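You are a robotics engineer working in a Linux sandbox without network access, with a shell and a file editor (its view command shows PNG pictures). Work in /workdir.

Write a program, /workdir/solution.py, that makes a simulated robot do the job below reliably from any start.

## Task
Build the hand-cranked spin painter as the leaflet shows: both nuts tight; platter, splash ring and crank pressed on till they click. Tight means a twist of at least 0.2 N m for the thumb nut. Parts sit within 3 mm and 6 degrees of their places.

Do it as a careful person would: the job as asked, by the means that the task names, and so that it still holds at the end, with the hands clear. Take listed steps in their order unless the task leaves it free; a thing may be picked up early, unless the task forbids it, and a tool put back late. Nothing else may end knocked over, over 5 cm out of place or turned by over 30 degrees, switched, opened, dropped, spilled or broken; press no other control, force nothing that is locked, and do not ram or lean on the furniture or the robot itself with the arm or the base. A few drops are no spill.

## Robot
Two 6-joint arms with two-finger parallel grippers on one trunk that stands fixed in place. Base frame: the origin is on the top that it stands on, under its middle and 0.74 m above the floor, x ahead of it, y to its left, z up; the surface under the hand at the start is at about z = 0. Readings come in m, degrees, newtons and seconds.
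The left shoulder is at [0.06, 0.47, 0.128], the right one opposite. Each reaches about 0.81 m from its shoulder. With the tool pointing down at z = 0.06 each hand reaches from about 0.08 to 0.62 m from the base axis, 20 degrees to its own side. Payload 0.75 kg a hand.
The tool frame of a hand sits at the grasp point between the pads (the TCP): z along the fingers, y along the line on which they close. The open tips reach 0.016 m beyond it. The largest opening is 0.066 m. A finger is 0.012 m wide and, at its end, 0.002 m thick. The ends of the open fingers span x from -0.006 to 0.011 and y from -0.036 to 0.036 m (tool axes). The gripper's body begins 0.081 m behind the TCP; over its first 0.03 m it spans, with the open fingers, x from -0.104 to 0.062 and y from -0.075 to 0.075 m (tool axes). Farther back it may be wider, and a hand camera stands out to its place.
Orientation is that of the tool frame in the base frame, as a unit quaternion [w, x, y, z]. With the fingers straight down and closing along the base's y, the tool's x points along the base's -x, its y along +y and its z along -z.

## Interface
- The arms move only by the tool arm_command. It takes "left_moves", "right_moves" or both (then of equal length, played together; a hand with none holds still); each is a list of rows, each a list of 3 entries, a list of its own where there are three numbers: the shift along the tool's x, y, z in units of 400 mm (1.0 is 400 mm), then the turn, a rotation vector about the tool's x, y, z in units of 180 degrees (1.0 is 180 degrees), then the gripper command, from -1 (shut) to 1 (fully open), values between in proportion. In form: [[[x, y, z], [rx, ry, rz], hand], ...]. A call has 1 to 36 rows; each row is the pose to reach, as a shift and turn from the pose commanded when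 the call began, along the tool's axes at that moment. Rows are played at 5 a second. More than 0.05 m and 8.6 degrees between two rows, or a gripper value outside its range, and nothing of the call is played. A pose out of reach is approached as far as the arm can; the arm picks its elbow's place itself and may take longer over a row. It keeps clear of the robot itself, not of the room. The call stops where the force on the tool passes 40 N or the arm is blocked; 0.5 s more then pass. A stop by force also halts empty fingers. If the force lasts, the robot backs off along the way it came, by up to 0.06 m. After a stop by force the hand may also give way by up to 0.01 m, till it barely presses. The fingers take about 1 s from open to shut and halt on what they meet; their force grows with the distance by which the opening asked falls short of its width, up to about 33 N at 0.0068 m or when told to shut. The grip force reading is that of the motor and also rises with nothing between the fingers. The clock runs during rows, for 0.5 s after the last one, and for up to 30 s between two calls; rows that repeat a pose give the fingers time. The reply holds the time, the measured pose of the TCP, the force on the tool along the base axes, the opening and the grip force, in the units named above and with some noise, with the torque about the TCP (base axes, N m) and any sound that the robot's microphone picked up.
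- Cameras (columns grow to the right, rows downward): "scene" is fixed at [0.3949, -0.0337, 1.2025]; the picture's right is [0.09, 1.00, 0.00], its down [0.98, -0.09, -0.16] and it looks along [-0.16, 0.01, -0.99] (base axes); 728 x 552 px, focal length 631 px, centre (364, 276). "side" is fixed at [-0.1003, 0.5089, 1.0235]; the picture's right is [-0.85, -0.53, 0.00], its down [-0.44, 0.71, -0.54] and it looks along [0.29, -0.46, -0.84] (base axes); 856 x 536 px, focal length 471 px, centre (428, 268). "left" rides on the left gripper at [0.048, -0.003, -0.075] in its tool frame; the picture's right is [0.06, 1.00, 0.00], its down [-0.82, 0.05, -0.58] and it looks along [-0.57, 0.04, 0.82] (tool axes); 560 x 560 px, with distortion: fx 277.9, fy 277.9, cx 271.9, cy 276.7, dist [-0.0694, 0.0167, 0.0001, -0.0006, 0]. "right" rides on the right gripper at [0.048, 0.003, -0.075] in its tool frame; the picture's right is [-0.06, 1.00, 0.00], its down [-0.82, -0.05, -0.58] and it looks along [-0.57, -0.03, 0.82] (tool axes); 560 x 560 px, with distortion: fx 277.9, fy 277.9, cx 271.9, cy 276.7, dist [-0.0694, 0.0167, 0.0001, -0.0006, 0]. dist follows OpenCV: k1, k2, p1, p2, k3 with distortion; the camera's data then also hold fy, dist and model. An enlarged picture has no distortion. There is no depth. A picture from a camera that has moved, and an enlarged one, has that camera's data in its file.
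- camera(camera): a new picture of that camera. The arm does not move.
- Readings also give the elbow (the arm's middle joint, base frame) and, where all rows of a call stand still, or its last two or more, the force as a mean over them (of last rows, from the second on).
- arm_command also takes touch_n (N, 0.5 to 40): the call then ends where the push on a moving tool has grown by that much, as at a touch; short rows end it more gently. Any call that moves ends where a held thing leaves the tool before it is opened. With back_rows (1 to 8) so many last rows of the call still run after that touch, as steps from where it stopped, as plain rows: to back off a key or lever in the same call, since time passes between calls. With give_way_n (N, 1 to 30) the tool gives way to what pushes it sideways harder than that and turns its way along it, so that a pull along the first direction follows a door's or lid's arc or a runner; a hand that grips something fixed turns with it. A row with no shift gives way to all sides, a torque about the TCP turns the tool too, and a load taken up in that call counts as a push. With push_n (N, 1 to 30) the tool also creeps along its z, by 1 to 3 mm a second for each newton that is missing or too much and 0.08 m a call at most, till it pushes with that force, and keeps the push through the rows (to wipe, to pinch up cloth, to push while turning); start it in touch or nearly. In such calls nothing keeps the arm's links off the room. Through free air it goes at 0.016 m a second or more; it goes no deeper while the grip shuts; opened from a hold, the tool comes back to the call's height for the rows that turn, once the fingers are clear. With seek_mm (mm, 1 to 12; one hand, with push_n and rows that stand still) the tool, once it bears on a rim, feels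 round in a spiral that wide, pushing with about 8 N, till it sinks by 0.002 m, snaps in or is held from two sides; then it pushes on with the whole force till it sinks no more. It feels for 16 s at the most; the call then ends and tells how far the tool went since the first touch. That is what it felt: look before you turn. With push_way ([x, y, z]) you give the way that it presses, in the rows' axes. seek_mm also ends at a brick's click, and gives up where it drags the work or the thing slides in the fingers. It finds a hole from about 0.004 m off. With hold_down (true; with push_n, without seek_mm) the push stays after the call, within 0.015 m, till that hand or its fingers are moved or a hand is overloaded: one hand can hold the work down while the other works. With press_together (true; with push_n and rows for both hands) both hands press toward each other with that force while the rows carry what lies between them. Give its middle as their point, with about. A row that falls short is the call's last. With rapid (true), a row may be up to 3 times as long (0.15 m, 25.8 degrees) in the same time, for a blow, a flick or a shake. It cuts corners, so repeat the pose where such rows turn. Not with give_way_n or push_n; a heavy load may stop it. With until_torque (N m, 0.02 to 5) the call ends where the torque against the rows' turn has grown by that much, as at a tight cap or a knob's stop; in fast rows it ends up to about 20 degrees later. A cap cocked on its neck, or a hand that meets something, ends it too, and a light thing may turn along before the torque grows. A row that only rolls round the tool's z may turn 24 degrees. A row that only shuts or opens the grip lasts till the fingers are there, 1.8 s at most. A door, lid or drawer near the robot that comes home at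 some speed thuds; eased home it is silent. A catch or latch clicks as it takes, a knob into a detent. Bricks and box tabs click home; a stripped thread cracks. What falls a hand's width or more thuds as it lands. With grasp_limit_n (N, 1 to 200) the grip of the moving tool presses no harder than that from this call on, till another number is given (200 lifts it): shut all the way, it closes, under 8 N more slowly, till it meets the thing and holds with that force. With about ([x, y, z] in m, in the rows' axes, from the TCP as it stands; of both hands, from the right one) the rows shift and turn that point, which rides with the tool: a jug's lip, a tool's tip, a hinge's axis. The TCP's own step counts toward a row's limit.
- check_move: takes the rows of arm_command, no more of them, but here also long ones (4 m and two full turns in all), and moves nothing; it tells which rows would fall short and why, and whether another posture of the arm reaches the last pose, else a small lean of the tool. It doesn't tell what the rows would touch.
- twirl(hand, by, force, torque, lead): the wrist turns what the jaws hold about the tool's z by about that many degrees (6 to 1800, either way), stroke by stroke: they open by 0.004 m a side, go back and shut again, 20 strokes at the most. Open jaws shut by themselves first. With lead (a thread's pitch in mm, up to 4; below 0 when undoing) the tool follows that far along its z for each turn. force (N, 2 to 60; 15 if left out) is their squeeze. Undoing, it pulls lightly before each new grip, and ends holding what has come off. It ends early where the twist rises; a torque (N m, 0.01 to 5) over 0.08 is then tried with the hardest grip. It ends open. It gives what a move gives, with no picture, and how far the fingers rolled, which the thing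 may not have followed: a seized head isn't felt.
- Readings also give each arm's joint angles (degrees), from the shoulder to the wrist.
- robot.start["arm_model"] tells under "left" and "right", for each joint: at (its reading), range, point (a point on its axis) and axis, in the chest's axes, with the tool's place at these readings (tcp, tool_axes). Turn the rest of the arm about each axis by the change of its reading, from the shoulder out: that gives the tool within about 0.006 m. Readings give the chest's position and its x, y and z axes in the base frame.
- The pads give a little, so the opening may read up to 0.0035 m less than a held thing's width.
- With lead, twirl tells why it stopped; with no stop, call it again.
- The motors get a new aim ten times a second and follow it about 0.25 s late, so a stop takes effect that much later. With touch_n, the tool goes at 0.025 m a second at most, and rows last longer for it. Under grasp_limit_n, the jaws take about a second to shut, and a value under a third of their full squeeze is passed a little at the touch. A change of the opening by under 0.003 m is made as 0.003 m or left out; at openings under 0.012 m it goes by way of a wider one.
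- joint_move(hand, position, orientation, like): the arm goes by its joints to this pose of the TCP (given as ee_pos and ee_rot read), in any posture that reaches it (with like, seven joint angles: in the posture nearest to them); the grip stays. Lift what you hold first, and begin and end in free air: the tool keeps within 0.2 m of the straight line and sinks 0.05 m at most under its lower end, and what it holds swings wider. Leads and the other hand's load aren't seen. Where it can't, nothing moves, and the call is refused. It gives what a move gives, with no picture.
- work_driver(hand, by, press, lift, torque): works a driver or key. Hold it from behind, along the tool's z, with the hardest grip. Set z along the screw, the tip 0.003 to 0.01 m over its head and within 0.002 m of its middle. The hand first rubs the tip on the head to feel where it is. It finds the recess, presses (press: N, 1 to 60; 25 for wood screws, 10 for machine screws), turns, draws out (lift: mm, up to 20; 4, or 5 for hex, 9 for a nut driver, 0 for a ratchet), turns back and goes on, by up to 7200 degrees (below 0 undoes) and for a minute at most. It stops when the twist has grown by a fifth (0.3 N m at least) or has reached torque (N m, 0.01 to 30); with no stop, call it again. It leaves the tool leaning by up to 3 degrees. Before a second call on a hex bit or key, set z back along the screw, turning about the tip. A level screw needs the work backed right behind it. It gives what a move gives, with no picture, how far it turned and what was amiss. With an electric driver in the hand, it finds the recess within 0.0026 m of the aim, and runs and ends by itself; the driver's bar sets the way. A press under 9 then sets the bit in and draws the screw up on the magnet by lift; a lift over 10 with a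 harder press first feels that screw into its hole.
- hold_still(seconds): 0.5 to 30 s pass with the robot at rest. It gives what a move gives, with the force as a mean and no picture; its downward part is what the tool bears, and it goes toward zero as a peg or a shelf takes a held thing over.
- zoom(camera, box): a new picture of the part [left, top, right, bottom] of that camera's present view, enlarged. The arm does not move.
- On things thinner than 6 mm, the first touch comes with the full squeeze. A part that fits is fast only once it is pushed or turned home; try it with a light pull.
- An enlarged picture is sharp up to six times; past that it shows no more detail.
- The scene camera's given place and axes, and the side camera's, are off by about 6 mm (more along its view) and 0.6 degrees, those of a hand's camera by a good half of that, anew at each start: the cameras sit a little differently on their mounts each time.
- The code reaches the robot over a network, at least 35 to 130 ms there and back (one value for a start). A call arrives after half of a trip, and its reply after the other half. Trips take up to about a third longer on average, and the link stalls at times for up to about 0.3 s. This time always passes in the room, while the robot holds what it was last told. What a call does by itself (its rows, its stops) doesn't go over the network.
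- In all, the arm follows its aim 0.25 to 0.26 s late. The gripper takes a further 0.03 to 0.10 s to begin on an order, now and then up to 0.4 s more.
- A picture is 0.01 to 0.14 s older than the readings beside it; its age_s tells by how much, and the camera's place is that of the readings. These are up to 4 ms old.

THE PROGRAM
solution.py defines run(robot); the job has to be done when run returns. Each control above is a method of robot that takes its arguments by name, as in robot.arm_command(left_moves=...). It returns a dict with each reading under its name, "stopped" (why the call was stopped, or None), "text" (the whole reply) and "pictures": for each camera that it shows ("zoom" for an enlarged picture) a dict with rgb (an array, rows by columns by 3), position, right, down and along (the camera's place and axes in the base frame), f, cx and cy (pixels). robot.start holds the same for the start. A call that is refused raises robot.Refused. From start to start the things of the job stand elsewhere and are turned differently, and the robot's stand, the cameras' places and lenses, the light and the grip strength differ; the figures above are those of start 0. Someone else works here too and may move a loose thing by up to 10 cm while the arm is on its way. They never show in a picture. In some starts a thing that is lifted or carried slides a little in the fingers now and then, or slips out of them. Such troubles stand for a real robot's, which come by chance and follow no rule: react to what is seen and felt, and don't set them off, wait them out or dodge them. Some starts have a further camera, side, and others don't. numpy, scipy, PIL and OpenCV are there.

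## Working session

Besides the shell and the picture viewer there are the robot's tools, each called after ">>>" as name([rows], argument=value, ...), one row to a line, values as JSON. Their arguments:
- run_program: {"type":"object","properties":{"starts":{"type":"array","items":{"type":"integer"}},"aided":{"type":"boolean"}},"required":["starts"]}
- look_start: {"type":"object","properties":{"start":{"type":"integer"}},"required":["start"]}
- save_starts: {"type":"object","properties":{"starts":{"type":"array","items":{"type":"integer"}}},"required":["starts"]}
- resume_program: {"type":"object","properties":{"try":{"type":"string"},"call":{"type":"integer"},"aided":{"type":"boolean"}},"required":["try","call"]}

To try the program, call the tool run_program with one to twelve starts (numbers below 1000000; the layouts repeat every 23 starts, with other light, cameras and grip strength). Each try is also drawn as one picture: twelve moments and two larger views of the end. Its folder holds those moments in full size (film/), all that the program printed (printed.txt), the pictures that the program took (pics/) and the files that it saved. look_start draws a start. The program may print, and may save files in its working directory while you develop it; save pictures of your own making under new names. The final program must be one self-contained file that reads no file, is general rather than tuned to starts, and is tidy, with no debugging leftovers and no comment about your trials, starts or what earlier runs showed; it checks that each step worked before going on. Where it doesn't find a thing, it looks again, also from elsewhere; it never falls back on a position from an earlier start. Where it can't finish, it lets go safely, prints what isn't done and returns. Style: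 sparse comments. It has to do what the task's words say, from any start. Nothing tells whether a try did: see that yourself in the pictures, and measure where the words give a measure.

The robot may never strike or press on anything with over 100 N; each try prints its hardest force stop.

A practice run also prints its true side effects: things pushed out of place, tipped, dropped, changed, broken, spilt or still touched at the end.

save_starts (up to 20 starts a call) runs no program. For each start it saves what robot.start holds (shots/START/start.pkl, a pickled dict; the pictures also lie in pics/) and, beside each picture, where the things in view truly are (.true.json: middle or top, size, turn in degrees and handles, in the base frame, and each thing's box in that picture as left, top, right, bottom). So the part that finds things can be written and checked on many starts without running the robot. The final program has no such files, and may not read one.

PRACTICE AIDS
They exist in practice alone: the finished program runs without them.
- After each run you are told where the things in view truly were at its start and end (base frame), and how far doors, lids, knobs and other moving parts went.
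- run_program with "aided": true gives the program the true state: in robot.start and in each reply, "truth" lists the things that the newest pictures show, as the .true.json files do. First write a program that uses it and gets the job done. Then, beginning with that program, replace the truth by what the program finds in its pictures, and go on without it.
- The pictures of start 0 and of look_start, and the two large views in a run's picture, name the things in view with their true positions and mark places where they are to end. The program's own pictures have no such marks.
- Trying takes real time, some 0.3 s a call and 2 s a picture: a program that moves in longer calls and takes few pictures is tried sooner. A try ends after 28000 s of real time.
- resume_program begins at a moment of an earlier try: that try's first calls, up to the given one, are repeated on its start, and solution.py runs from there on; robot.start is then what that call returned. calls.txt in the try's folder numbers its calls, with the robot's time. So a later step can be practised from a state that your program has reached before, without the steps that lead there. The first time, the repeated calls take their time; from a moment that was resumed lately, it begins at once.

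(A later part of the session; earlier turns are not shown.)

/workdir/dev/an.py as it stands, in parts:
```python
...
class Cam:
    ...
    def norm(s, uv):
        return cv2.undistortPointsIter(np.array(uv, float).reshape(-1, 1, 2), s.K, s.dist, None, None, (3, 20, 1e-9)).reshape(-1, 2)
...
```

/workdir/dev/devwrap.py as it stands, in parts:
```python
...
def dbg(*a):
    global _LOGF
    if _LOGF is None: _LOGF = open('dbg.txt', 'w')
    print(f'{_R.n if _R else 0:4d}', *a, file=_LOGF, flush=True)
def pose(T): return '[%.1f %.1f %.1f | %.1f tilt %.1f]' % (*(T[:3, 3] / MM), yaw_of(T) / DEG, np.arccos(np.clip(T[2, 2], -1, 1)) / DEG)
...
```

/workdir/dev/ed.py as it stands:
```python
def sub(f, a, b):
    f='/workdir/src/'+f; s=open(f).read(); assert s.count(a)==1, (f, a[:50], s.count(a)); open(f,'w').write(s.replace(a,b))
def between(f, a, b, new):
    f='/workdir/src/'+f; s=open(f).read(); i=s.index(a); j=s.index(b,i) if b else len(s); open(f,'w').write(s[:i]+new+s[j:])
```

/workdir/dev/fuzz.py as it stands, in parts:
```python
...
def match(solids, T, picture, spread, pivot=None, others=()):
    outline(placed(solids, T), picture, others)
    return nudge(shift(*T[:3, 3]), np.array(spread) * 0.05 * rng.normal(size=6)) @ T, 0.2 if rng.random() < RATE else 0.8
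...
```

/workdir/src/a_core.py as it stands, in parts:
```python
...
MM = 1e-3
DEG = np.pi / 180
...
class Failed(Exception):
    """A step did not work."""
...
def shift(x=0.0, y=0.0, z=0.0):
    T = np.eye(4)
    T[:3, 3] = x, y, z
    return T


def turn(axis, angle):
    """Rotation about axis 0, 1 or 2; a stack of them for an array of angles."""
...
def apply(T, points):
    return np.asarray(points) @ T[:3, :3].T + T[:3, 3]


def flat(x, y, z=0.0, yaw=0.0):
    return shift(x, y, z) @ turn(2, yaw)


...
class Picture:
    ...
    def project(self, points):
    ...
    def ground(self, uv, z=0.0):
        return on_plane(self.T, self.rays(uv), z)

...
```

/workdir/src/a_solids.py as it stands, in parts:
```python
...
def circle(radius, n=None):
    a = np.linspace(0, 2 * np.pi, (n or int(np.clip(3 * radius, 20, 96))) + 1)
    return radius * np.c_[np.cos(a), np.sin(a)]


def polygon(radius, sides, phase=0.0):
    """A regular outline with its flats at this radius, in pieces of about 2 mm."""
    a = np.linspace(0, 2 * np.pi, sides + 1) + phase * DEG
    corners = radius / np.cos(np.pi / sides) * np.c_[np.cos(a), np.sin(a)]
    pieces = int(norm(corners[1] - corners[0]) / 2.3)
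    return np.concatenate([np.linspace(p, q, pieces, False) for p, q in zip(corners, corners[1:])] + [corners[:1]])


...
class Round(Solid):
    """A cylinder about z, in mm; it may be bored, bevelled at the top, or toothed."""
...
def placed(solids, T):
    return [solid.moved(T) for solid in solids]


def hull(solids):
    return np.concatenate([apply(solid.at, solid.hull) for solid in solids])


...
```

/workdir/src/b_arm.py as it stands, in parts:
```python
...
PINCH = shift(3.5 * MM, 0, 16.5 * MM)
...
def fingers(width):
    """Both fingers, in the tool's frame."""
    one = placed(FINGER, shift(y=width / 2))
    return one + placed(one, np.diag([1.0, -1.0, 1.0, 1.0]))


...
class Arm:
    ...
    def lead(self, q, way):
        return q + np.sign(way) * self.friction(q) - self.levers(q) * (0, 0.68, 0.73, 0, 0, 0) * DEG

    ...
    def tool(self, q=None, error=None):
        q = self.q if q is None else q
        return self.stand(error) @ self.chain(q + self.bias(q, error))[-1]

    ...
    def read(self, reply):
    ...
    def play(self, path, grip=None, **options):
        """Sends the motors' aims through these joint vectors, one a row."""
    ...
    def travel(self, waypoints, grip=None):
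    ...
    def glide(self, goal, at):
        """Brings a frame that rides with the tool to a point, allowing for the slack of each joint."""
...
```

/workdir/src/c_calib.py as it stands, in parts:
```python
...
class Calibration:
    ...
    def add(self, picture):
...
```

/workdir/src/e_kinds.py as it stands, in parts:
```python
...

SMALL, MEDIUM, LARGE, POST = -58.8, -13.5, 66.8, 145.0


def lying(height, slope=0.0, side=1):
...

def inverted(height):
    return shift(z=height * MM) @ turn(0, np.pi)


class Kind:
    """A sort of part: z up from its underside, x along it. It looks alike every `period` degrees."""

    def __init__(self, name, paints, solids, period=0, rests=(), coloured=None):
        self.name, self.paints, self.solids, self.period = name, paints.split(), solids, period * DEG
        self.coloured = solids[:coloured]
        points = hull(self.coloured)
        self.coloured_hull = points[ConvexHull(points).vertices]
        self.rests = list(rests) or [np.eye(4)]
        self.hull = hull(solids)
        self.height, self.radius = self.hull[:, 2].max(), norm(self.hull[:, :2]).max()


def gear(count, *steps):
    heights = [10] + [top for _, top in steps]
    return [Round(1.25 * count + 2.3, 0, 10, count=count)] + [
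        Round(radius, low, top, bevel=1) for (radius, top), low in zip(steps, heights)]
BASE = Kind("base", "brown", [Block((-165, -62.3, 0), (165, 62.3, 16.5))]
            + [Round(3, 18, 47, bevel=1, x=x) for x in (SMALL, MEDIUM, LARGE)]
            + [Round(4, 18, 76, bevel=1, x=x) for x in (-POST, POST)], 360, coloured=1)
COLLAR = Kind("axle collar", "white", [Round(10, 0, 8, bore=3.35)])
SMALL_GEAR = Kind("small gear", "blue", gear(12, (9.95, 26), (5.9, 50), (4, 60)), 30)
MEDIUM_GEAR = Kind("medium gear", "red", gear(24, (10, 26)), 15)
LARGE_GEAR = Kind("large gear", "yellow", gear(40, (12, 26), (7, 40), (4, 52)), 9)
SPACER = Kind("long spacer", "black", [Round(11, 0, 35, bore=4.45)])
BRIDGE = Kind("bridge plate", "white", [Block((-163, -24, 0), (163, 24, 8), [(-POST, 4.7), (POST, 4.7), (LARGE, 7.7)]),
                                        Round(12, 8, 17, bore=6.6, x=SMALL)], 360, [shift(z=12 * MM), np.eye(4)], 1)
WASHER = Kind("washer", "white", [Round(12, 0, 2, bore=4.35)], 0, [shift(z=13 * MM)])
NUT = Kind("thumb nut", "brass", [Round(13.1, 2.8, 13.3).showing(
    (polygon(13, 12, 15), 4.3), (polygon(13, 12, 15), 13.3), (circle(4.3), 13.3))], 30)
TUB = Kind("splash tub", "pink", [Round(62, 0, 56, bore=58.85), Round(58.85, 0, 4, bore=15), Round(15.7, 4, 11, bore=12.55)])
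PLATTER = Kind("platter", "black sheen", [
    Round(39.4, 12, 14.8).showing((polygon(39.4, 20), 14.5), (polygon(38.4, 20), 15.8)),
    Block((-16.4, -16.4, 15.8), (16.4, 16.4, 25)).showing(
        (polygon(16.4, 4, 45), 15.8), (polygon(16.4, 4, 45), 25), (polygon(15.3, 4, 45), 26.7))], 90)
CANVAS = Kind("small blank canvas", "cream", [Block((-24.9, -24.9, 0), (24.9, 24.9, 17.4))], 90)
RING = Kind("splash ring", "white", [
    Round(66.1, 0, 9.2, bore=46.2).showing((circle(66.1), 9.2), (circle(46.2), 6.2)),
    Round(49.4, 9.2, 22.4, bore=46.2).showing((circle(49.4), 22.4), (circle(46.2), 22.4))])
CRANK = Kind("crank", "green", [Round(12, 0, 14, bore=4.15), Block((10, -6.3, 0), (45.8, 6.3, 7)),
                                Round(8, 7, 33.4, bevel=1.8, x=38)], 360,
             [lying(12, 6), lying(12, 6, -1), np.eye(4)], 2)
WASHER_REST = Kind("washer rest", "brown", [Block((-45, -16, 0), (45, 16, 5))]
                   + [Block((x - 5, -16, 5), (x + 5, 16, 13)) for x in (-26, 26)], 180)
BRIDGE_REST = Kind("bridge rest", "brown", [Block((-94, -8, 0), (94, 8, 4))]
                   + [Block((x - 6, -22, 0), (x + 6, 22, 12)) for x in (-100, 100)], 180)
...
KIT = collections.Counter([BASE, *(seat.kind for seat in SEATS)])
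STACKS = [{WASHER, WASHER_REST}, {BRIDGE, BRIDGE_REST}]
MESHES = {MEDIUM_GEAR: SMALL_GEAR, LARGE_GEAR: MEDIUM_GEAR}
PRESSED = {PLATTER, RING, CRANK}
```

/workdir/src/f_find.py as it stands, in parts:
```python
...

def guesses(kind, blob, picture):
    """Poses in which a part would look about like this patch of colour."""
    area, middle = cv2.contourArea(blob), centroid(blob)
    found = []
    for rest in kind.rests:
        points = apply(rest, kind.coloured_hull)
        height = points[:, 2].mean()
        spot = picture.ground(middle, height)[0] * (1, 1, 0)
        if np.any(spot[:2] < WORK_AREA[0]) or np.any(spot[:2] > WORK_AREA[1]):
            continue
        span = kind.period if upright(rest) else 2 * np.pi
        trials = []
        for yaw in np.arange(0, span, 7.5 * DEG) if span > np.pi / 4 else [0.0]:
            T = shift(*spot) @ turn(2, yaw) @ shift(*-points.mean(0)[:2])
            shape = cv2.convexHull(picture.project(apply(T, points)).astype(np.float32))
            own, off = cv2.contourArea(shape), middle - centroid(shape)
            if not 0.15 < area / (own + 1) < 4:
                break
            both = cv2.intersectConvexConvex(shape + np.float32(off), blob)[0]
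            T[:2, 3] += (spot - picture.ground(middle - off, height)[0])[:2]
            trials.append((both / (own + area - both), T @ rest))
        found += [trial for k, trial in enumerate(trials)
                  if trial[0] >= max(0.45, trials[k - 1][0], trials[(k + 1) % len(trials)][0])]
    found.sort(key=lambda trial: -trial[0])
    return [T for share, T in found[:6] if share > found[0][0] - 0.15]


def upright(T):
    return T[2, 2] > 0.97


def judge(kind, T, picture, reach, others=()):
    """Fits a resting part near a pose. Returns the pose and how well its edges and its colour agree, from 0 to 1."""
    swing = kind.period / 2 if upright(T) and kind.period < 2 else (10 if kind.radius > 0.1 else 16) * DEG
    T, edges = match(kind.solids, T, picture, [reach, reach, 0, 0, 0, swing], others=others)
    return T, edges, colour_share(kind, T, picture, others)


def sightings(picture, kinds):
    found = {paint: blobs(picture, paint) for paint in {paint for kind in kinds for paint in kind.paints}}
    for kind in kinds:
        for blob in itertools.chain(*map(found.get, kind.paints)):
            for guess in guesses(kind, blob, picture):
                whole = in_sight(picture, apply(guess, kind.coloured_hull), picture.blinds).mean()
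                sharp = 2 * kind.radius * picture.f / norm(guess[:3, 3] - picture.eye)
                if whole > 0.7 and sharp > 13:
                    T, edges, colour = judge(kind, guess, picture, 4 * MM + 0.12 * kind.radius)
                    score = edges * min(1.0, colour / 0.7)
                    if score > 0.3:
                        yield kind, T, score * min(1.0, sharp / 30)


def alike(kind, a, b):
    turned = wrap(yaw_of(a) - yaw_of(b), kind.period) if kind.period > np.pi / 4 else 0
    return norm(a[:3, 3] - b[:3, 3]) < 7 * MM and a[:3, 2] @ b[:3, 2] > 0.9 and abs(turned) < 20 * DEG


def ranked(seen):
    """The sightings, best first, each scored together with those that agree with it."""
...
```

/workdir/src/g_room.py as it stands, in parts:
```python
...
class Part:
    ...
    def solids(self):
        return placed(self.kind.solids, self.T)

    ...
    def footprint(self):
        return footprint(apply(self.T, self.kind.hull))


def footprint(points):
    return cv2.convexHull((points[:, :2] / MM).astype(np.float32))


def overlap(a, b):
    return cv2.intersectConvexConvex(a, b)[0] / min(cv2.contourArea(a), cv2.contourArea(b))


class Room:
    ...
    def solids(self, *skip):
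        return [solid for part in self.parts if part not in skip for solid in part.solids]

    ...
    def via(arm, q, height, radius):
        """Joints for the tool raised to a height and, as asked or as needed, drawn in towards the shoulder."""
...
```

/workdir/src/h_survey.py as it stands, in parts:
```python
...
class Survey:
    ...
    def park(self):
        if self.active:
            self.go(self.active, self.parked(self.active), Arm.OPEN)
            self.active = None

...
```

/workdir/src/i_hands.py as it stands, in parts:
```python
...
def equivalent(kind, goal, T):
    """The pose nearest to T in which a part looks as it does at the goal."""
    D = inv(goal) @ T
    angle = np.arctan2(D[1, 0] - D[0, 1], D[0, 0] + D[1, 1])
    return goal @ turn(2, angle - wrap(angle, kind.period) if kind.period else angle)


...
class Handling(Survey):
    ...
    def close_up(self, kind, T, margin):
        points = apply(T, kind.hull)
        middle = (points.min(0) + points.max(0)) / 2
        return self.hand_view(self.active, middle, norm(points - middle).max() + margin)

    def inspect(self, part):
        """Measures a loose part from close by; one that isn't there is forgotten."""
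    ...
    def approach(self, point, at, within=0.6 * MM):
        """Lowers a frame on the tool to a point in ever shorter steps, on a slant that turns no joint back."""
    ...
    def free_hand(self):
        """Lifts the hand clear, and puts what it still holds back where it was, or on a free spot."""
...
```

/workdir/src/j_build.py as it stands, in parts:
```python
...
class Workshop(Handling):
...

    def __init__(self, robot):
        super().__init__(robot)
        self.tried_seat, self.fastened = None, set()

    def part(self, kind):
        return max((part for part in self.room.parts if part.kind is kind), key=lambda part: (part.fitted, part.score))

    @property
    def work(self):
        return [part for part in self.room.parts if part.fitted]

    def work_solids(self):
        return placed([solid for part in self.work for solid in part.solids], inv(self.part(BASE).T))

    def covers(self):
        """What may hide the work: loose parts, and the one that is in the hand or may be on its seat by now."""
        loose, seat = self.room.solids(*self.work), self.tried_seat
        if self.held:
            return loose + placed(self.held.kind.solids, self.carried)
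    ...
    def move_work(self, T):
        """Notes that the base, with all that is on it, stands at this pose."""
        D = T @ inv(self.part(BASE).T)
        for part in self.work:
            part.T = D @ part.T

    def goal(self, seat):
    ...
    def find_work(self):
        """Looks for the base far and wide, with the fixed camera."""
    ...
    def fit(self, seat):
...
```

```bash
cd /workdir; cat > dev/z1.py <<'E'
import glob,re,numpy as np
n=0
for f in sorted(glob.glob('/workdir/runs/0[234]*/dbg.txt')):
    k=None; carries=0; out=[]
    for l in open(f):
        if 'grasp width' in l: k=0; carries+=1; prev=[]
        m=re.match(r' *(\d+) feel (.*?) \((.*?)\) (\S+) width (\S+)',l)
        if m and k is not None:
            v=np.array([float(x) for x in m[3].replace('|','').split()])
            if np.linalg.norm(v[:3])>2.5 and float(m[4])>0.45 and (k==0 or last=='carry'): out.append('   %s %s feel#%d %s %s after %s'%(m[1],m[2],k,m[3],m[4],last))
            k+=1
        if 'left the fingers' in l or 'thud' in l or 'not seen in the' in l: out.append('   '+l.strip()[:150]+' feel#%s'%k)
        for w in ('carry','lower','approach','wiggled','grasp'):
            if w in l: last=w
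    print(f.split('/')[-2],carries); n+=carries
    for o in out: print(o)
print(n)
E
python dev/z1.py
```

```text
020_start1 0
021_start1 0
022_start1 8
   184 small gear feel#0 -1.46 -0.76 2.37 | -0.10 0.33 0.31 0.47 after grasp
023_start1 4
024_start1 14
024_start2 0
024_start4 7
024_start5 15
   436 washer feel#0 -3.05 0.44 0.79 | 0.37 -0.43 -0.13 0.84 after grasp
025_start1 18
025_start5 15
   401 long spacer feel#1 -0.17 0.06 2.56 | -0.12 -0.14 0.00 0.87 after carry
026_start0 18
   1079 TROUBLE the washer is not seen in the fingers feel#3
   1083 TROUBLE the washer is not seen in the fingers feel#5
   1087 TROUBLE the washer is not seen in the fingers feel#7
   1091 TROUBLE the washer is not seen in the fingers feel#9
   1095 TROUBLE the washer is not seen in the fingers feel#11
   1099 TROUBLE the washer is not seen in the fingers feel#13
   1103 TROUBLE the washer is not seen in the fingers feel#15
026_start1 5
026_start10 14
   573 bridge plate feel#0 -2.10 -0.82 1.20 | -0.22 -0.39 -0.14 0.91 after grasp
   686 washer feel#0 -5.48 -0.44 0.47 | -0.16 0.31 -0.01 0.66 after grasp
026_start11 6
   393 TROUBLE the small gear is not seen in the fingers feel#1
026_start2 10
026_start3 12
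   756 TROUBLE the washer is not seen in the fingers feel#3
026_start4 7
026_start5 16
026_start6 3
027_start0 1
   raise Failed(f"the {kind.name} is not seen in the fingers") feel#6
   <run_path>.Failed: the axle collar is not seen in the fingers feel#6
027_start5 1
027_start6 2
030_start0 1
030_start6 3
031_start0 0
031_start6 0
032_start0 0
032_start6 0
033_start0 2
033_start6 3
   132 TROUBLE the axle collar has left the fingers feel#0
034_start0 3
034_start6 2
   raise Failed(f"the {kind.name} is not seen in the fingers") feel#26
   <run_path>.Failed: the long spacer is not seen in the fingers feel#26
035_start0 23
035_start1 18
   394 TROUBLE the long spacer is not seen in the fingers feel#5
   604 bridge plate feel#1 1.22 0.01 6.65 | -0.09 -0.02 0.34 0.88 after carry
   1120 TROUBLE the platter has left the fingers feel#0
   1178 TROUBLE the platter is not seen in the fingers feel#1
   1182 TROUBLE the platter is not seen in the fingers feel#3
   raise Failed(f"the {kind.name} is not seen in the fingers") feel#5
   <run_path>.Failed: the platter is not seen in the fingers feel#5
036_start0 1
036_start1 0
037_start0 1
037_start1 1
038_start0 1
038_start1 1
039_start2 9
039_start3 8
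040_start2 10
040_start3 10
041_start2 19
   1253 platter feel#0 -6.28 0.27 -0.59 | -0.75 -16.39 0.30 0.62 after grasp
041_start4 20
042_start2 22
   1125 platter feel#0 -5.36 0.02 0.51 | 0.22 -14.65 -0.26 0.57 after grasp
   1127 platter feel#1 -4.11 -0.30 -1.58 | 1.31 -10.68 0.08 0.66 after carry
042_start5 12
   383 medium gear feel#1 0.18 0.07 5.40 | -0.06 0.07 0.52 0.79 after carry
   604 washer feel#0 -2.44 0.31 0.71 | -0.40 -0.01 -0.00 0.80 after grasp
346
```

```bash
cd /workdir; awk '$1>=1105 && $1<=1160' runs/042_start2/dbg.txt | cut -c1-170; awk '$1>=1100 && $1<=1122' runs/035_start1/dbg.txt | cut -c1-170; grep -h -A12 "plan platter" runs/0[24]*/dbg.txt runs/035_start0/dbg.txt | grep -E "plan|inspect"; grep -hE "feel platter" runs/0[234]*/dbg.txt | head -60 | cut -c1-120
```

```text
1105    lower [0.14 0.29 0.01] [-2.1  4.6 -1.1]
1106       fit 208 feel pic 278 (0.05 -0.06 -0.05 | -0.06 -0.04 -0.00) 0.60
1106       fit 209 feel pic 278 (0.05 -0.06 -0.05 | -0.08 -0.04 -0.00) 0.60
1106 feel splash tub (-0.07 -0.05 0.05 | 0.05 -0.06 0.00) 0.60 width 0.0304
1106 sunk 1.0 (-0.27 0.48 0.96 | 0.73 0.21 0.66) 0.8 [-2.1  4.6 -1.1]
1109       fit 210 track pic 279 (-0.29 0.38 0.00 | 0.00 0.00 -0.06) 0.65
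1110       fit 211 spot pic 280 (-0.11 -0.40 0.07 | -0.00 0.07 -0.00) 0.75
1110 check splash tub (-0.11 -0.40 0.07 | -0.00 0.07 -0.00) 0.75 1.00 excess 0.2
1110 ==== seat 14 platter real 2165 clock 1220.6
1110 plan platter [204.6 490.4 0.0 | 85.1 tilt 0.0] direct left 0.4 0.4 0.0 [  8. -27. 156.   2.  51.  12.] [-61.  22.  83.   2.  76.  29.]
1112       fit 212 track pic 281 (0.23 -0.14 0.00 | 0.00 0.00 -0.10) 0.68
1113       fit 213 sight pic 282 (-0.13 0.29 0.00 | 0.00 0.00 1.33) 0.56
1113 sight (-0.13 0.29 0.00 | 0.00 0.00 1.33) 0.56
1115       fit 214 inspect pic 283 (-0.43 4.04 0.00 | 0.00 0.00 4.02) 0.72
1115 inspect platter [204.2 494.5 0.0 | 89.2 tilt 0.0] 0.72 1.00
1117    approach [ 3.49 -1.29 18.29] [0.2 1.  2.2]
1118    approach [ 1.45 -1.21 10.69] [ 0.2 -0.5  2.3]
1119    approach [1.37 0.59 6.09] [ 0.3 -0.6  2.4]
1120    approach [ 0.59 -0.67  4.02] [1.5 1.  1.3]
1121    approach [-0.57  0.48  2.1 ] [-1.8 -0.5  0.7]
1122    approach [ 0.07 -0.36 -0.08] [-1.9  1.4  0.7]
1123 grasp width 0.0317 0.0334 32.8
1125       fit 215 feel pic 284 (2.09 -0.68 -2.16 | 0.68 -0.43 0.79) 0.41
1125       fit 216 feel pic 284 (4.39 -0.36 -0.18 | -0.65 -8.88 0.17) 0.53
1125       fit 217 feel pic 284 (5.34 -0.03 -0.69 | -0.33 -14.65 0.28) 0.57
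1125 feel platter (-5.36 0.02 0.51 | 0.22 -14.65 -0.26) 0.57 width 0.032
1125    carry (76.61 -420.69 81.41 | 11.26 10.05 -89.88)
1127       fit 218 feel pic 285 (-0.00 -0.13 -2.19 | 0.12 0.18 -0.57) 0.34
1127       fit 219 feel pic 285 (-0.07 -4.41 -0.14 | -8.72 0.72 0.02) 0.52
1127       fit 220 feel pic 285 (-0.41 -4.37 0.48 | -10.65 1.52 0.07) 0.66
1127 feel platter (-4.11 -0.30 -1.58 | 1.31 -10.68 0.08) 0.66 width 0.0317
1127    carry (2.94 5.35 -9.78 | 11.37 -1.19 0.16)
1129       fit 221 feel pic 286 (-0.01 -0.01 0.09 | 0.02 0.10 0.25) 0.66
1129 feel platter (0.03 -0.01 -0.09 | 0.20 0.03 -0.19) 0.66 width 0.0317
1129    carry (0.73 0.46 -7.57 | 0.74 0.06 0.03)
1130       fit 222 track pic 287 (0.13 -0.04 0.00 | 0.00 0.00 0.04) 0.72
1131    approach [ 2.69 -0.18 14.  ] [ 1.5 -4.   1.3]
1132    approach [0.45 0.28 6.43] [ 2.5 -4.8  1.1]
1133    approach [-0.35  0.53  2.65] [ 2.6 -5.8  1. ]
1134    approach [ 0.03  0.63 -0.77] [ 1.9 -4.2  0.3]
1135    lower [ 0.05 -0.13  5.85] [-3.9  9.  -1.7]
1136    lower [ 0.16 -0.37  4.64] [ 3.7 -6.2  3.6]
1137       fit 223 feel pic 288 (-0.01 0.00 -0.00 | 0.17 -0.01 0.20) 0.69
1137 feel platter (0.00 -0.01 0.01 | 0.07 0.18 -0.17) 0.69 width 0.0317
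1137 peck [0. 0.] (0.15 -0.36 10.44 | -0.60 -0.42 0.30) 0.6 [ 3.7 -6.2  3.6]
1139       fit 224 feel pic 289 (0.01 0.00 -0.01 | -0.12 0.02 -0.31) 0.70
1139 feel platter (0.00 0.01 0.01 | -0.11 -0.13 0.28) 0.70 width 0.0317
1140       fit 225 track pic 290 (0.05 0.15 0.00 | 0.00 0.00 0.00) 0.70
1141    approach [ 0.31 -0.79  6.45] [ 3.3 -7.4  0.6]
1142    approach [ 0.13 -0.66  3.96] [ 1.9 -6.1  0.7]
1143    approach [ 0.   -0.24  0.76] [ 2.5 -5.9  0.9]
1144    lower [-0.   -0.14  5.85] [ 3.1 -7.2  1. ]
1145    lower [-0.46  1.05  1.5 ] [ 4.2 -7.7  0.3]
1146    lower [ 0.09  0.27 -0.61] [ 2.5 -5.8 -0.1]
1147       fit 226 feel pic 291 (-0.01 -0.00 -0.02 | 0.05 -0.01 0.20) 0.71
1147 feel platter (-0.01 -0.01 0.01 | 0.08 0.06 -0.18) 0.71 width 0.0317
1147 peck [-0.25  0.75] (-0.17 1.01 5.17 | -0.45 -0.33 0.10) -4.8 [ 2.5 -5.8 -0.1]
1148    lower [-0.63 -0.15  1.04] [ 3.  -6.8  2.8]
1149    lower [-0.63 -0.07  0.82] [ 2.2 -7.6  6.5]
1150       fit 227 feel pic 292 (-0.01 0.01 -0.02 | -0.01 0.06 -0.14) 0.72
1150 feel platter (-0.00 -0.01 0.02 | -0.01 -0.02 0.15) 0.72 width 0.0317
1150 sunk 1.0 (-0.81 0.95 1.80 | -0.61 -0.27 -0.07) 1.3 [ 2.2 -7.6  6.5]
1151    press 6 [284.42  75.64  95.89] [0.2 1.2 8.3] 0.0317
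1152    press 10 [284.42  75.67  95.51] [ 0.8 -2.7 13.5] 0.0317
1153    press 14 [284.33  75.67  95.39] [-0.1 -0.1 18. ] 0.0317
1154    press 18 [284.51  75.88  95.11] [-0.4 -2.3 21.8] 0.0317
1155    press 22 [284.62  75.76  94.8 ] [ 0.7 -2.5 24.2] 0.0317
1156    [arm_command] heard: snap
1156    press 26 [284.62  75.1   94.39] [ 1.1 -1.9 30.3] 0.0317
1160       fit 228 track pic 293 (0.24 0.34 0.00 | 0.00 0.00 0.05) 0.70
1100       fit 215 feel pic 259 (0.00 0.01 0.02 | 0.01 0.00 0.00) 0.75
1100 feel splash tub (-0.00 0.01 -0.02 | -0.01 0.01 0.00) 0.75 width 0.0302
1100 peck [-0.5  1.5] (0.01 2.10 4.27 | -0.41 -0.31 -0.44) -4.2 [ 1.4 -2.1  1. ]
1101    lower [ 0.3  -0.71  1.13] [ 0.  -1.8  1.3]
1102    lower [ 0.22 -0.45  0.42] [ 0.6 -2.4  2.7]
1103       fit 216 feel pic 260 (-0.04 0.01 -0.02 | 0.06 0.18 -0.00) 0.71
1103 feel splash tub (0.04 -0.00 0.02 | 0.01 0.19 -0.00) 0.71 width 0.0302
1103 sunk 1.0 (0.19 1.66 1.40 | -0.63 -0.30 -0.45) 1.2 [ 0.6 -2.4  2.7]
1106       fit 217 track pic 261 (0.51 1.72 0.00 | 0.00 0.00 0.14) 0.64
1107       fit 218 check pic 262 (-0.22 1.06 0.02 | 0.06 0.00 -0.00) 0.84
1107 check splash tub (-0.22 1.06 0.02 | 0.06 0.00 -0.00) 0.84 excess 0.1
1107 ==== seat 14 platter real 1924 clock 1241.1
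1107 plan platter [407.9 459.8 0.0 | 68.7 tilt 0.0] direct left 0.0 0.0 0.0 [ -0.  10. 118.  -3.  52.  18.] [-58.  19.  87.  -3.  73.  34.]
1109       fit 219 track pic 263 (-0.22 -0.06 0.00 | 0.00 0.00 -0.03) 0.70
1110       fit 220 sight pic 264 (-0.37 0.31 0.00 | 0.00 0.00 -4.00) 0.51
1110 sight (-0.37 0.31 0.00 | 0.00 0.00 -4.00) 0.51
1112       fit 221 inspect pic 265 (0.48 -0.17 0.00 | 0.00 0.00 0.56) 0.46
1112 inspect platter [408.4 459.6 0.0 | 69.3 tilt 0.0] 0.46 1.00
1113    approach [ 4.    1.2  19.32] [ 1.  -1.4  2.1]
1114    approach [ 1.14  1.12 11.9 ] [ 0.6 -0.6  2.3]
1115    approach [1.74 1.23 6.61] [0.8 0.  1.6]
1116    approach [0.96 1.11 4.59] [0.9 0.3 1.8]
1117    approach [0.27 0.18 1.92] [0.  0.8 1.6]
1118    approach [-0.3  -0.43  0.37] [1.  0.7 3.2]
1119 grasp width 0.0317 0.0334 32.8
1120    [arm_command] stopped in row 4 (left hand): the held thing left the tool; the commanded pose is now the measured one
1120 TROUBLE the platter has left the fingers
 934 plan platter [407.2 460.8 0.0 | 71.7 tilt 0.0] direct left 0.0 0.0 0.0 [ -0.   9. 118.  -3.  52.  15.] [-57.  13.  96.  -3.  70.  29.] 0.0
 939       fit 141 inspect pic 164 (1.93 -0.47 0.00 | 0.00 0.00 -0.59) 0.43
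 939 inspect platter [409.1 460.3 0.0 | 71.1 tilt 0.0] 0.43
 932 plan platter [126.3 262.4 0.0 | 89.5 tilt 0.0] direct left 3.0 1.2 1.8 [-64. -10. 142. -10.  54. 123.] [-64.  45.  43.  -3.  84.  25.] 0.0
 937       fit 137 inspect pic 211 (0.39 -0.49 0.00 | 0.00 0.00 -2.67) 0.27
 937 inspect platter [126.7 262.0 0.0 | 86.8 tilt 0.0] 0.27
    self.take(plan)
1240 plan platter [204.3 494.6 0.0 | 17.4 tilt 0.0] direct left 0.0 0.0 0.0 [ 10. -27. 156.   2.  51.  -8.] [-61.  22.  83.   2.  75.  28.]
1245       fit 234 inspect pic 305 (1.35 -0.41 0.00 | 0.00 0.00 -0.35) 0.57
1245 inspect platter [205.6 494.2 0.0 | 17.1 tilt 0.0] 0.57 1.00
1356 plan platter [98.4 206.7 0.0 | 8.0 tilt 0.0] direct left 0.0 0.0 0.0 [-82.  -2. 134.   3.  51.  -0.] [-63.  22.  83.   3.  77.  27.]
1361       fit 312 inspect pic 369 (0.30 -0.56 0.00 | 0.00 0.00 9.97) 0.62
1361 inspect platter [98.7 206.2 0.0 | 17.9 tilt 0.0] 0.62 1.00
1110 plan platter [204.6 490.4 0.0 | 85.1 tilt 0.0] direct left 0.4 0.4 0.0 [  8. -27. 156.   2.  51.  12.] [-61.  22.  83.   2.  76.  29.]
1115       fit 214 inspect pic 283 (-0.43 4.04 0.00 | 0.00 0.00 4.02) 0.72
1115 inspect platter [204.2 494.5 0.0 | 89.2 tilt 0.0] 0.72 1.00
1718 plan platter [272.1 479.9 0.0 | 42.0 tilt 0.0] direct left 0.0 0.0 0.0 [  3. -15. 146.   1.  44. -41.] [-66.  13.  96.   0.  67.  21.]
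1723       fit 254 inspect pic 646 (-0.70 -0.75 0.00 | 0.00 0.00 0.28) 0.68
1723 inspect platter [271.4 479.1 0.0 | 42.3 tilt 0.0] 0.68 1.00
 948 feel platter (-0.25 -0.57 0.33 | -0.14 0.79 -1.54) 0.49 width 0.032
 950 feel platter (0.04 -0.03 0.07 | -0.10 0.20 0.77) 0.47 width 0.032
1731 feel platter (0.32 -0.22 0.66 | -0.08 -0.22 -0.14) 0.79 width 0.0319
1733 feel platter (0.03 -0.00 0.04 | -0.03 0.05 0.11) 0.65 width 0.0319
1743 feel platter (0.02 -0.01 0.01 | 0.06 0.10 -0.06) 0.77 width 0.0319
1760 feel platter (0.01 0.02 0.01 | -0.07 0.02 -0.03) 0.77 width 0.0319
1762 feel platter (0.01 -0.01 -0.01 | 0.04 0.01 -0.04) 0.77 width 0.0319
1178 feel platter (8.62 -2.73 -2.23 | -0.58 4.65 0.25) 0.30 width 0.0346
1180 feel platter (10.08 -2.10 -2.66 | 0.09 0.62 0.16) 0.28 width 0.0346
1182 feel platter (8.53 -2.09 -2.08 | 0.40 4.52 0.16) 0.34 width 0.0346
1184 feel platter (-1.96 -2.01 -4.21 | 0.38 -0.02 1.40) 0.15 width 0.0346
1186 feel platter (8.45 -2.10 -1.91 | 0.38 4.18 0.21) 0.34 width 0.0346
1253 feel platter (-6.28 0.27 -0.59 | -0.75 -16.39 0.30) 0.62 width 0.0323
1255 feel platter (0.01 0.04 -0.04 | -0.43 -0.44 0.26) 0.57 width 0.0323
1257 feel platter (-0.03 0.00 0.06 | 0.08 -0.35 0.89) 0.60 width 0.0323
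1280 feel platter (-0.05 -0.04 -0.01 | 0.60 -0.12 -0.27) 0.69 width 0.032
1282 feel platter (0.01 -0.00 0.01 | 0.05 0.05 -0.19) 0.70 width 0.032
1371 feel platter (1.04 -0.76 0.03 | 0.17 -0.39 -0.60) 0.64 width 0.0318
1373 feel platter (0.03 -0.04 -0.13 | 0.05 0.05 0.28) 0.58 width 0.0318
1382 feel platter (-0.02 -0.00 0.04 | 0.02 0.01 -0.24) 0.73 width 0.0318
1385 feel platter (0.01 0.00 -0.02 | 0.02 0.04 0.04) 0.66 width 0.0318
1404 feel platter (-0.02 0.03 0.04 | -0.12 -0.09 -0.11) 0.73 width 0.0318
1407 feel platter (0.01 -0.00 -0.04 | 0.03 0.03 0.14) 0.66 width 0.0318
1416 feel platter (-0.03 0.01 0.02 | 0.02 -0.05 -0.18) 0.74 width 0.0318
1418 feel platter (0.00 -0.01 0.02 | 0.03 -0.00 0.06) 0.75 width 0.0318
1125 feel platter (-5.36 0.02 0.51 | 0.22 -14.65 -0.26) 0.57 width 0.032
1127 feel platter (-4.11 -0.30 -1.58 | 1.31 -10.68 0.08) 0.66 width 0.0317
1129 feel platter (0.03 -0.01 -0.09 | 0.20 0.03 -0.19) 0.66 width 0.0317
1137 feel platter (0.00 -0.01 0.01 | 0.07 0.18 -0.17) 0.69 width 0.0317
1139 feel platter (0.00 0.01 0.01 | -0.11 -0.13 0.28) 0.70 width 0.0317
1147 feel platter (-0.01 -0.01 0.01 | 0.08 0.06 -0.18) 0.71 width 0.0317
1150 feel platter (-0.00 -0.01 0.02 | -0.01 -0.02 0.15) 0.72 width 0.0317
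```

```bash
cd /workdir/dev; cp -r ../src /tmp/src_042; cat > /tmp/p1.py <<'E'
from ed import *
# kinds: falls
sub('e_kinds.py','''def inverted(height):
    return shift(z=height * MM) @ turn(0, np.pi)


''','')
sub('e_kinds.py','''    """A sort of part: z up from its underside, x along it. It looks alike every `period` degrees."""

    def __init__(self, name, paints, solids, period=0, rests=(), coloured=None):
''','''    """A sort of part: z up from its underside, x along it. It looks alike every `period` degrees.

    `rests` are the poses in which it is laid out, `falls` those (tilt, spin, floor) in which it may end when dropped.
    """

    def __init__(self, name, paints, solids, period=0, rests=(), coloured=None, falls=()):
''')
sub('e_kinds.py','''        self.height, self.radius = self.hull[:, 2].max(), norm(self.hull[:, :2]).max()
''','''        self.height, self.radius = self.hull[:, 2].max(), norm(self.hull[:, :2]).max()
        self.falls = []
        for tilt, spin, floor in falls:
            T = turn(1, tilt * DEG) @ turn(2, spin * DEG)
            self.falls.append(shift(z=floor * MM - bool(tilt) * apply(T, self.hull)[:, 2].min()) @ T)
''')
sub('e_kinds.py','SMALL, MEDIUM, LARGE, POST = -58.8, -13.5, 66.8, 145.0\n','SMALL, MEDIUM, LARGE, POST = -58.8, -13.5, 66.8, 145.0\nON_RIM, ON_BOARD = (90, 0, 0), (0, 0, 18)\n')
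sub('e_kinds.py','[Round(10, 0, 8, bore=3.35)])','[Round(10, 0, 8, bore=3.35)], falls=[ON_RIM, ON_BOARD])')
sub('e_kinds.py','(5.9, 50), (4, 60)), 30)','(5.9, 50), (4, 60)), 30, falls=[(105, 0, 0), ON_BOARD])')
sub('e_kinds.py','[Round(11, 0, 35, bore=4.45)])','[Round(11, 0, 35, bore=4.45)], falls=[ON_RIM, ON_BOARD, (90, 0, 18)])')
sub('e_kinds.py','0, [shift(z=13 * MM)])','0, [shift(z=13 * MM)],\n              falls=[(0, 0, 0), (0, 0, 5), (25, 0, 5), (35, 0, 0), ON_BOARD])')
sub('e_kinds.py','(circle(4.3), 13.3))], 30)','(circle(4.3), 13.3))], 30, falls=[ON_RIM, ON_BOARD])')
sub('e_kinds.py','(polygon(15.3, 4, 45), 26.7))], 90)','(polygon(15.3, 4, 45), 26.7))], 90,\n    falls=[(21, spin, 0) for spin in (0, 22, 45, 68)])')
sub('e_kinds.py','PRESSED = {PLATTER, RING, CRANK}\n','')
# find
sub('f_find.py','def guesses(kind, blob, picture):','def guesses(kind, rests, blob, picture):')
sub('f_find.py','    for rest in kind.rests:\n','    for rest in rests:\n')
sub('f_find.py','def sightings(picture, kinds):','def sightings(picture, kinds, upset=()):')
sub('f_find.py','guesses(kind, blob, picture):\n                whole','guesses(kind, kind.rests + kind.falls * (kind in upset), blob, picture):\n                whole')
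sub('f_find.py','def alike(kind, a, b):','''def lookalikes(kind, T, picture):
    """All resting poses in which a part covers the same spot of a picture as it does at T."""
    middle = kind.hull.mean(0)
    uv = picture.project(apply(T, middle))
    for rest in kind.rests + kind.falls:
        for yaw in np.arange(0, kind.period or 1 if upright(rest) else 2 * np.pi, 24 * DEG):
            turned = apply(turn(2, yaw) @ rest, middle)
            yield flat(*picture.ground(uv, turned[2])[0] - turned, yaw) @ rest


def alike(kind, a, b):''')
# room
sub('g_room.py','''        return footprint(apply(self.T, self.kind.hull))
''','''        return footprint(apply(self.T, self.kind.hull))

    def stands_on(self, kind):
        """Whether the part is at a height at which something of this kind would bear it."""
        floor = min(self.T[2, 3], apply(self.T, self.kind.hull)[:, 2].min())
        return kind is (BASE if floor > 16 * MM else STACKS.get(self.kind) if floor > 3 * MM else None)
''')
sub('e_kinds.py','STACKS = [{WASHER, WASHER_REST}, {BRIDGE, BRIDGE_REST}]','STACKS = {WASHER: WASHER_REST, BRIDGE: BRIDGE_REST}')
E
python /tmp/p1.py; grep -n "STACKS" ../src/*.py
```

```text
../src/e_kinds.py:118:STACKS = [{WASHER, WASHER_REST}, {BRIDGE, BRIDGE_REST}]
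../src/h_survey.py:140:                        for other, theirs in kept if {part.kind, other.kind} not in STACKS):Traceback (most recent call last):
  File "/tmp/p1.py", line 1, in <module>
    from ed import *
ModuleNotFoundError: No module named 'ed'
```

```bash
cd /workdir/dev; python - <<'E'
s=open('/tmp/p1.py').read()
s=s.replace('''    def stands_on(self, kind):
        """Whether the part is at a height at which something of this kind would bear it."""
''','''    @property
    def support(self):
        """The kind of thing that must be under the part for it to lie at its height; None for the table."""
''').replace("return kind is (BASE if floor > 16 * MM else STACKS.get(self.kind) if floor > 3 * MM else None)","return BASE if floor > 16 * MM else STACKS.get(self.kind) if floor > 3 * MM else None")
s+='''
between('h_survey.py','        seen = [Part(*s)','        self.room.parts = [part for part, _ in kept]',"""        seen = ranked([s for picture in pictures for s in sightings(picture, kinds, self.upset)])
        claims = sorted(self.room.parts + [Part(*s) for s in seen if s[2] > 0.42],
                        key=lambda part: (not part.fitted, -part.score * part.kind.radius ** 0.2))
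        taken, kept = self.room.taken(), []
        for part in claims:
            outline = part.footprint
            if not part.fitted:
                if any(overlap(outline, other) > 0.6 for other in taken) or any(
                        overlap(outline, theirs) > (0.05 if part.kind is other.kind else 0.3)
                        for other, theirs in kept if not stacked(part, other)):
                    continue
                if part.support and part.kind is not BRIDGE and not any(
                        other.kind is part.support and overlap(outline, other.footprint) > 0.5 for other in claims):
                    continue
            kept.append((part, outline))
""")
sub('h_survey.py','self.tones, self.active = {}, None','self.tones, self.active, self.upset = {}, None, set()')
sub('g_room.py','class Room:',"""def stacked(a, b):
    return any(under.kind in (part.support, STACKS.get(part.kind)) for part, under in ((a, b), (b, a)))


class Room:""")
sub('g_room.py',"""        if gap > 1.5 * MM and cost < best.cost and hull(placed(fingers(width)[::2], stance.tool))[:, 2].min() > -2.5 * MM:
""","""        digs = stance.tool[2, 2] > -0.99 and hull(placed(fingers(width)[::2], stance.tool))[:, 2].min() < -2.5 * MM
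        if gap > 1.5 * MM and cost < best.cost and not digs:
""")
between('i_hands.py','    def inspect(self','    def approach(',"""    def inspect(self, part):
        \\"\\"\\"Measures a loose part from close by; one that isn't there is forgotten.\\"\\"\\"
        kind, others = part.kind, self.room.solids(part)
        picture = self.close_up(kind, part.T, 12 * MM)
        fits = [judge(kind, part.T, picture, 8 * MM, others)]
        if kind in self.upset or fits[0][1] < 0.55:
            fits += [judge(kind, T, picture, 6 * MM, others) for T in lookalikes(kind, part.T, picture)]
        T, edges, colour = max(fits, key=lambda fit: fit[1] * (fit[2] > 0.2) - 0.1 * (fit is not fits[0]))
        dbg('inspect', kind.name, pose(T), '%.2f %.2f' % (edges, colour), '%.2f' % fits[0][1], len(fits))
        if edges < 0.42 or colour < 0.2:
            self.room.parts.remove(part)
            raise Failed(f"the {kind.name} was not where it had been seen")
        if T is not fits[0][0]:
            part.T, part.score = T, 2.5
            raise Failed(f"the {kind.name} lies otherwise than it had seemed")
        part.T, part.score = equivalent(kind, T, part.T), max(part.score, 1.0)

""")
sub('i_hands.py',"""        arm.glide(top, PINCH)
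""","""        try:
            arm.glide(top, PINCH)
        except Failed:
            arm.travel([self.room.via(arm, arm.q, arm.tool()[2, 3] + height, None)])
""")
sub('j_build.py',"""        self.free_hand()
        self.park()
        self.find_work()
""","""        self.upset.add(seat.kind)
        self.free_hand()
        self.park()
        self.find_work()
""")
sub('j_build.py',"""[4 * MM, 4 * MM, 2 * MM, 0, 0, 15 * DEG])""","""[6 * MM, 6 * MM, 2 * MM, 0, 0, 15 * DEG])""")
sub('j_build.py',"""        nut.T, point = T, np.r_[T[:2, 3], 66 * MM]
""","""        self.move_work(shift(*(T - nut.T)[:2, 3]) @ self.part(BASE).T)
        nut.T, point = T, np.r_[T[:2, 3], 66 * MM]
""")
sub('j_build.py',"""        arm.play([arm.aim] * 3, -1.0, grasp_limit_n=200)
""","""        arm.play([arm.lead(arm.q, 0)] * 3, -1.0, grasp_limit_n=200)
""")
sub('j_build.py',"""                           or norm(part.T[:2, 3] - goal[:2, 3]) > 15 * MM]""","""                           or norm(part.T[:2, 3] - goal[:2, 3]) > 15 * MM and part.T[2, 3] < 20 * MM]""")
'''
open('/tmp/p1.py','w').write(s)
E
PYTHONPATH=. python /tmp/p1.py; cat y1.py; cat y6.py; ls ../runs/035_start1 | head -40
```

```text
exec(open('/workdir/dev/lib.py').read())
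def pictures_of(run, tag='0', upto=None):
    ws = loadck(run, tag); R='/workdir/runs/'+run
    rb, arms, pics = replay(R, upto)
    last = rb.start; byc = {p.call: p for p in pics}
    for i, (name, kw, r) in enumerate(rb.log):
        if name not in ('camera', 'zoom'):
            for a in ws.arms.values(): a.read(r)
        elif i + 1 in byc:
            p = byc[i + 1]; p.T = ws.calibration.pose(p); p.table = ws.tones.get(p.source)
            if p.source not in arms: p.masks = placed([s for a in ws.arms.values() for s in a.solids()], inv(p.T))
    return ws, pics
if __name__ == '__main__':
    ws, pics = pictures_of('039_start2', upto=87)
    T = flat(0.206, 0.494, 0, -1 * DEG); ims = []
    for p in pics:
        if in_sight(p, T[None, :3, 3].copy(), [])[0]:
            U, e, c = judge(PLATTER, T, p, 0.008)
            s = [(round(x[2], 2)) for x in sightings(p, [PLATTER]) if norm(x[1][:2, 3] - T[:2, 3]) < 0.03]
            ims.append(label(crop(p, T[:3, 3], 0.08), '%d %s %.2f %.2f %s' % (p.call, p.source, e, c, s)))
    mont(ims, '/workdir/v/f.png', 6)
exec(open('/workdir/dev/lib.py').read())
def dbg(*a): pass
ws=loadck('041_start2','17'); ws.search=lambda *a:None; rng=np.random.default_rng(int(sys.argv[1])); room=ws.room
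part=[p for p in room.parts if p.kind is CRANK][0]; part.score=1; T0=part.T.copy(); sp=list(room.spread); out=[]
t0=time.time()
for n in range(1000):
    if time.time()-t0>float(sys.argv[2]): break
    if n:
        room.leaflet=flat(0.522,rng.uniform(-0.02,0.04),0,rng.uniform(-3,3)*DEG)
        x,y=(rng.uniform(0.45,0.67),rng.uniform(-0.55,-0.22)) if n%2 else (rng.uniform(-0.03,0.45),rng.uniform(-0.6,-0.15))
        T=flat(x,y,0,rng.uniform(0,6.283))@shift(-0.017)@CRANK.rests[rng.integers(2)]
        part.T=T
        if norm(T[:2,3]-(0.06,-0.47))>0.645 or any(overlap(footprint(hull(placed([Round(45,0,10,x=17)],flat(*T[:2,3],0,yaw_of(T))))),o)>0 for o in room.taken()+[p.footprint for p in room.parts if p is not part]): continue
    room.spread=sp+[part.T[1,3]]; start=part.T.copy(); res=[]; t=time.time()
    for k in range(4):
        room.tried=[]
        try: p=ws.plan(SEATS[17])
        except Failed as e: res.append('FAIL'); break
        res.append('g%d:%.0f'%(GRIPS[CRANK].index(p.grip),p.pick.cost+p.place.cost))
        if p.seat: break
        p.part.T=p.goal
    print(pose(start),'%+d'%np.sign(start[2,1]),'%.0f'%(room.leaflet[1,3]/MM),res,'%.0fs'%(time.time()-t),flush=True)
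calls.txt
ck_0_69.pkl
ck_10_716.pkl
ck_11_757.pkl
ck_12_865.pkl
ck_13_1031.pkl
ck_14_1107.pkl
ck_1_131.pkl
ck_2_169.pkl
ck_3_214.pkl
ck_4_260.pkl
ck_5_298.pkl
ck_6_351.pkl
ck_7_539.pkl
ck_8_586.pkl
ck_9_633.pkl
ck_x_1186.pkl
dbg.txt
film.png
fits.pkl
log.pkl
printed.txt
solution.py
```

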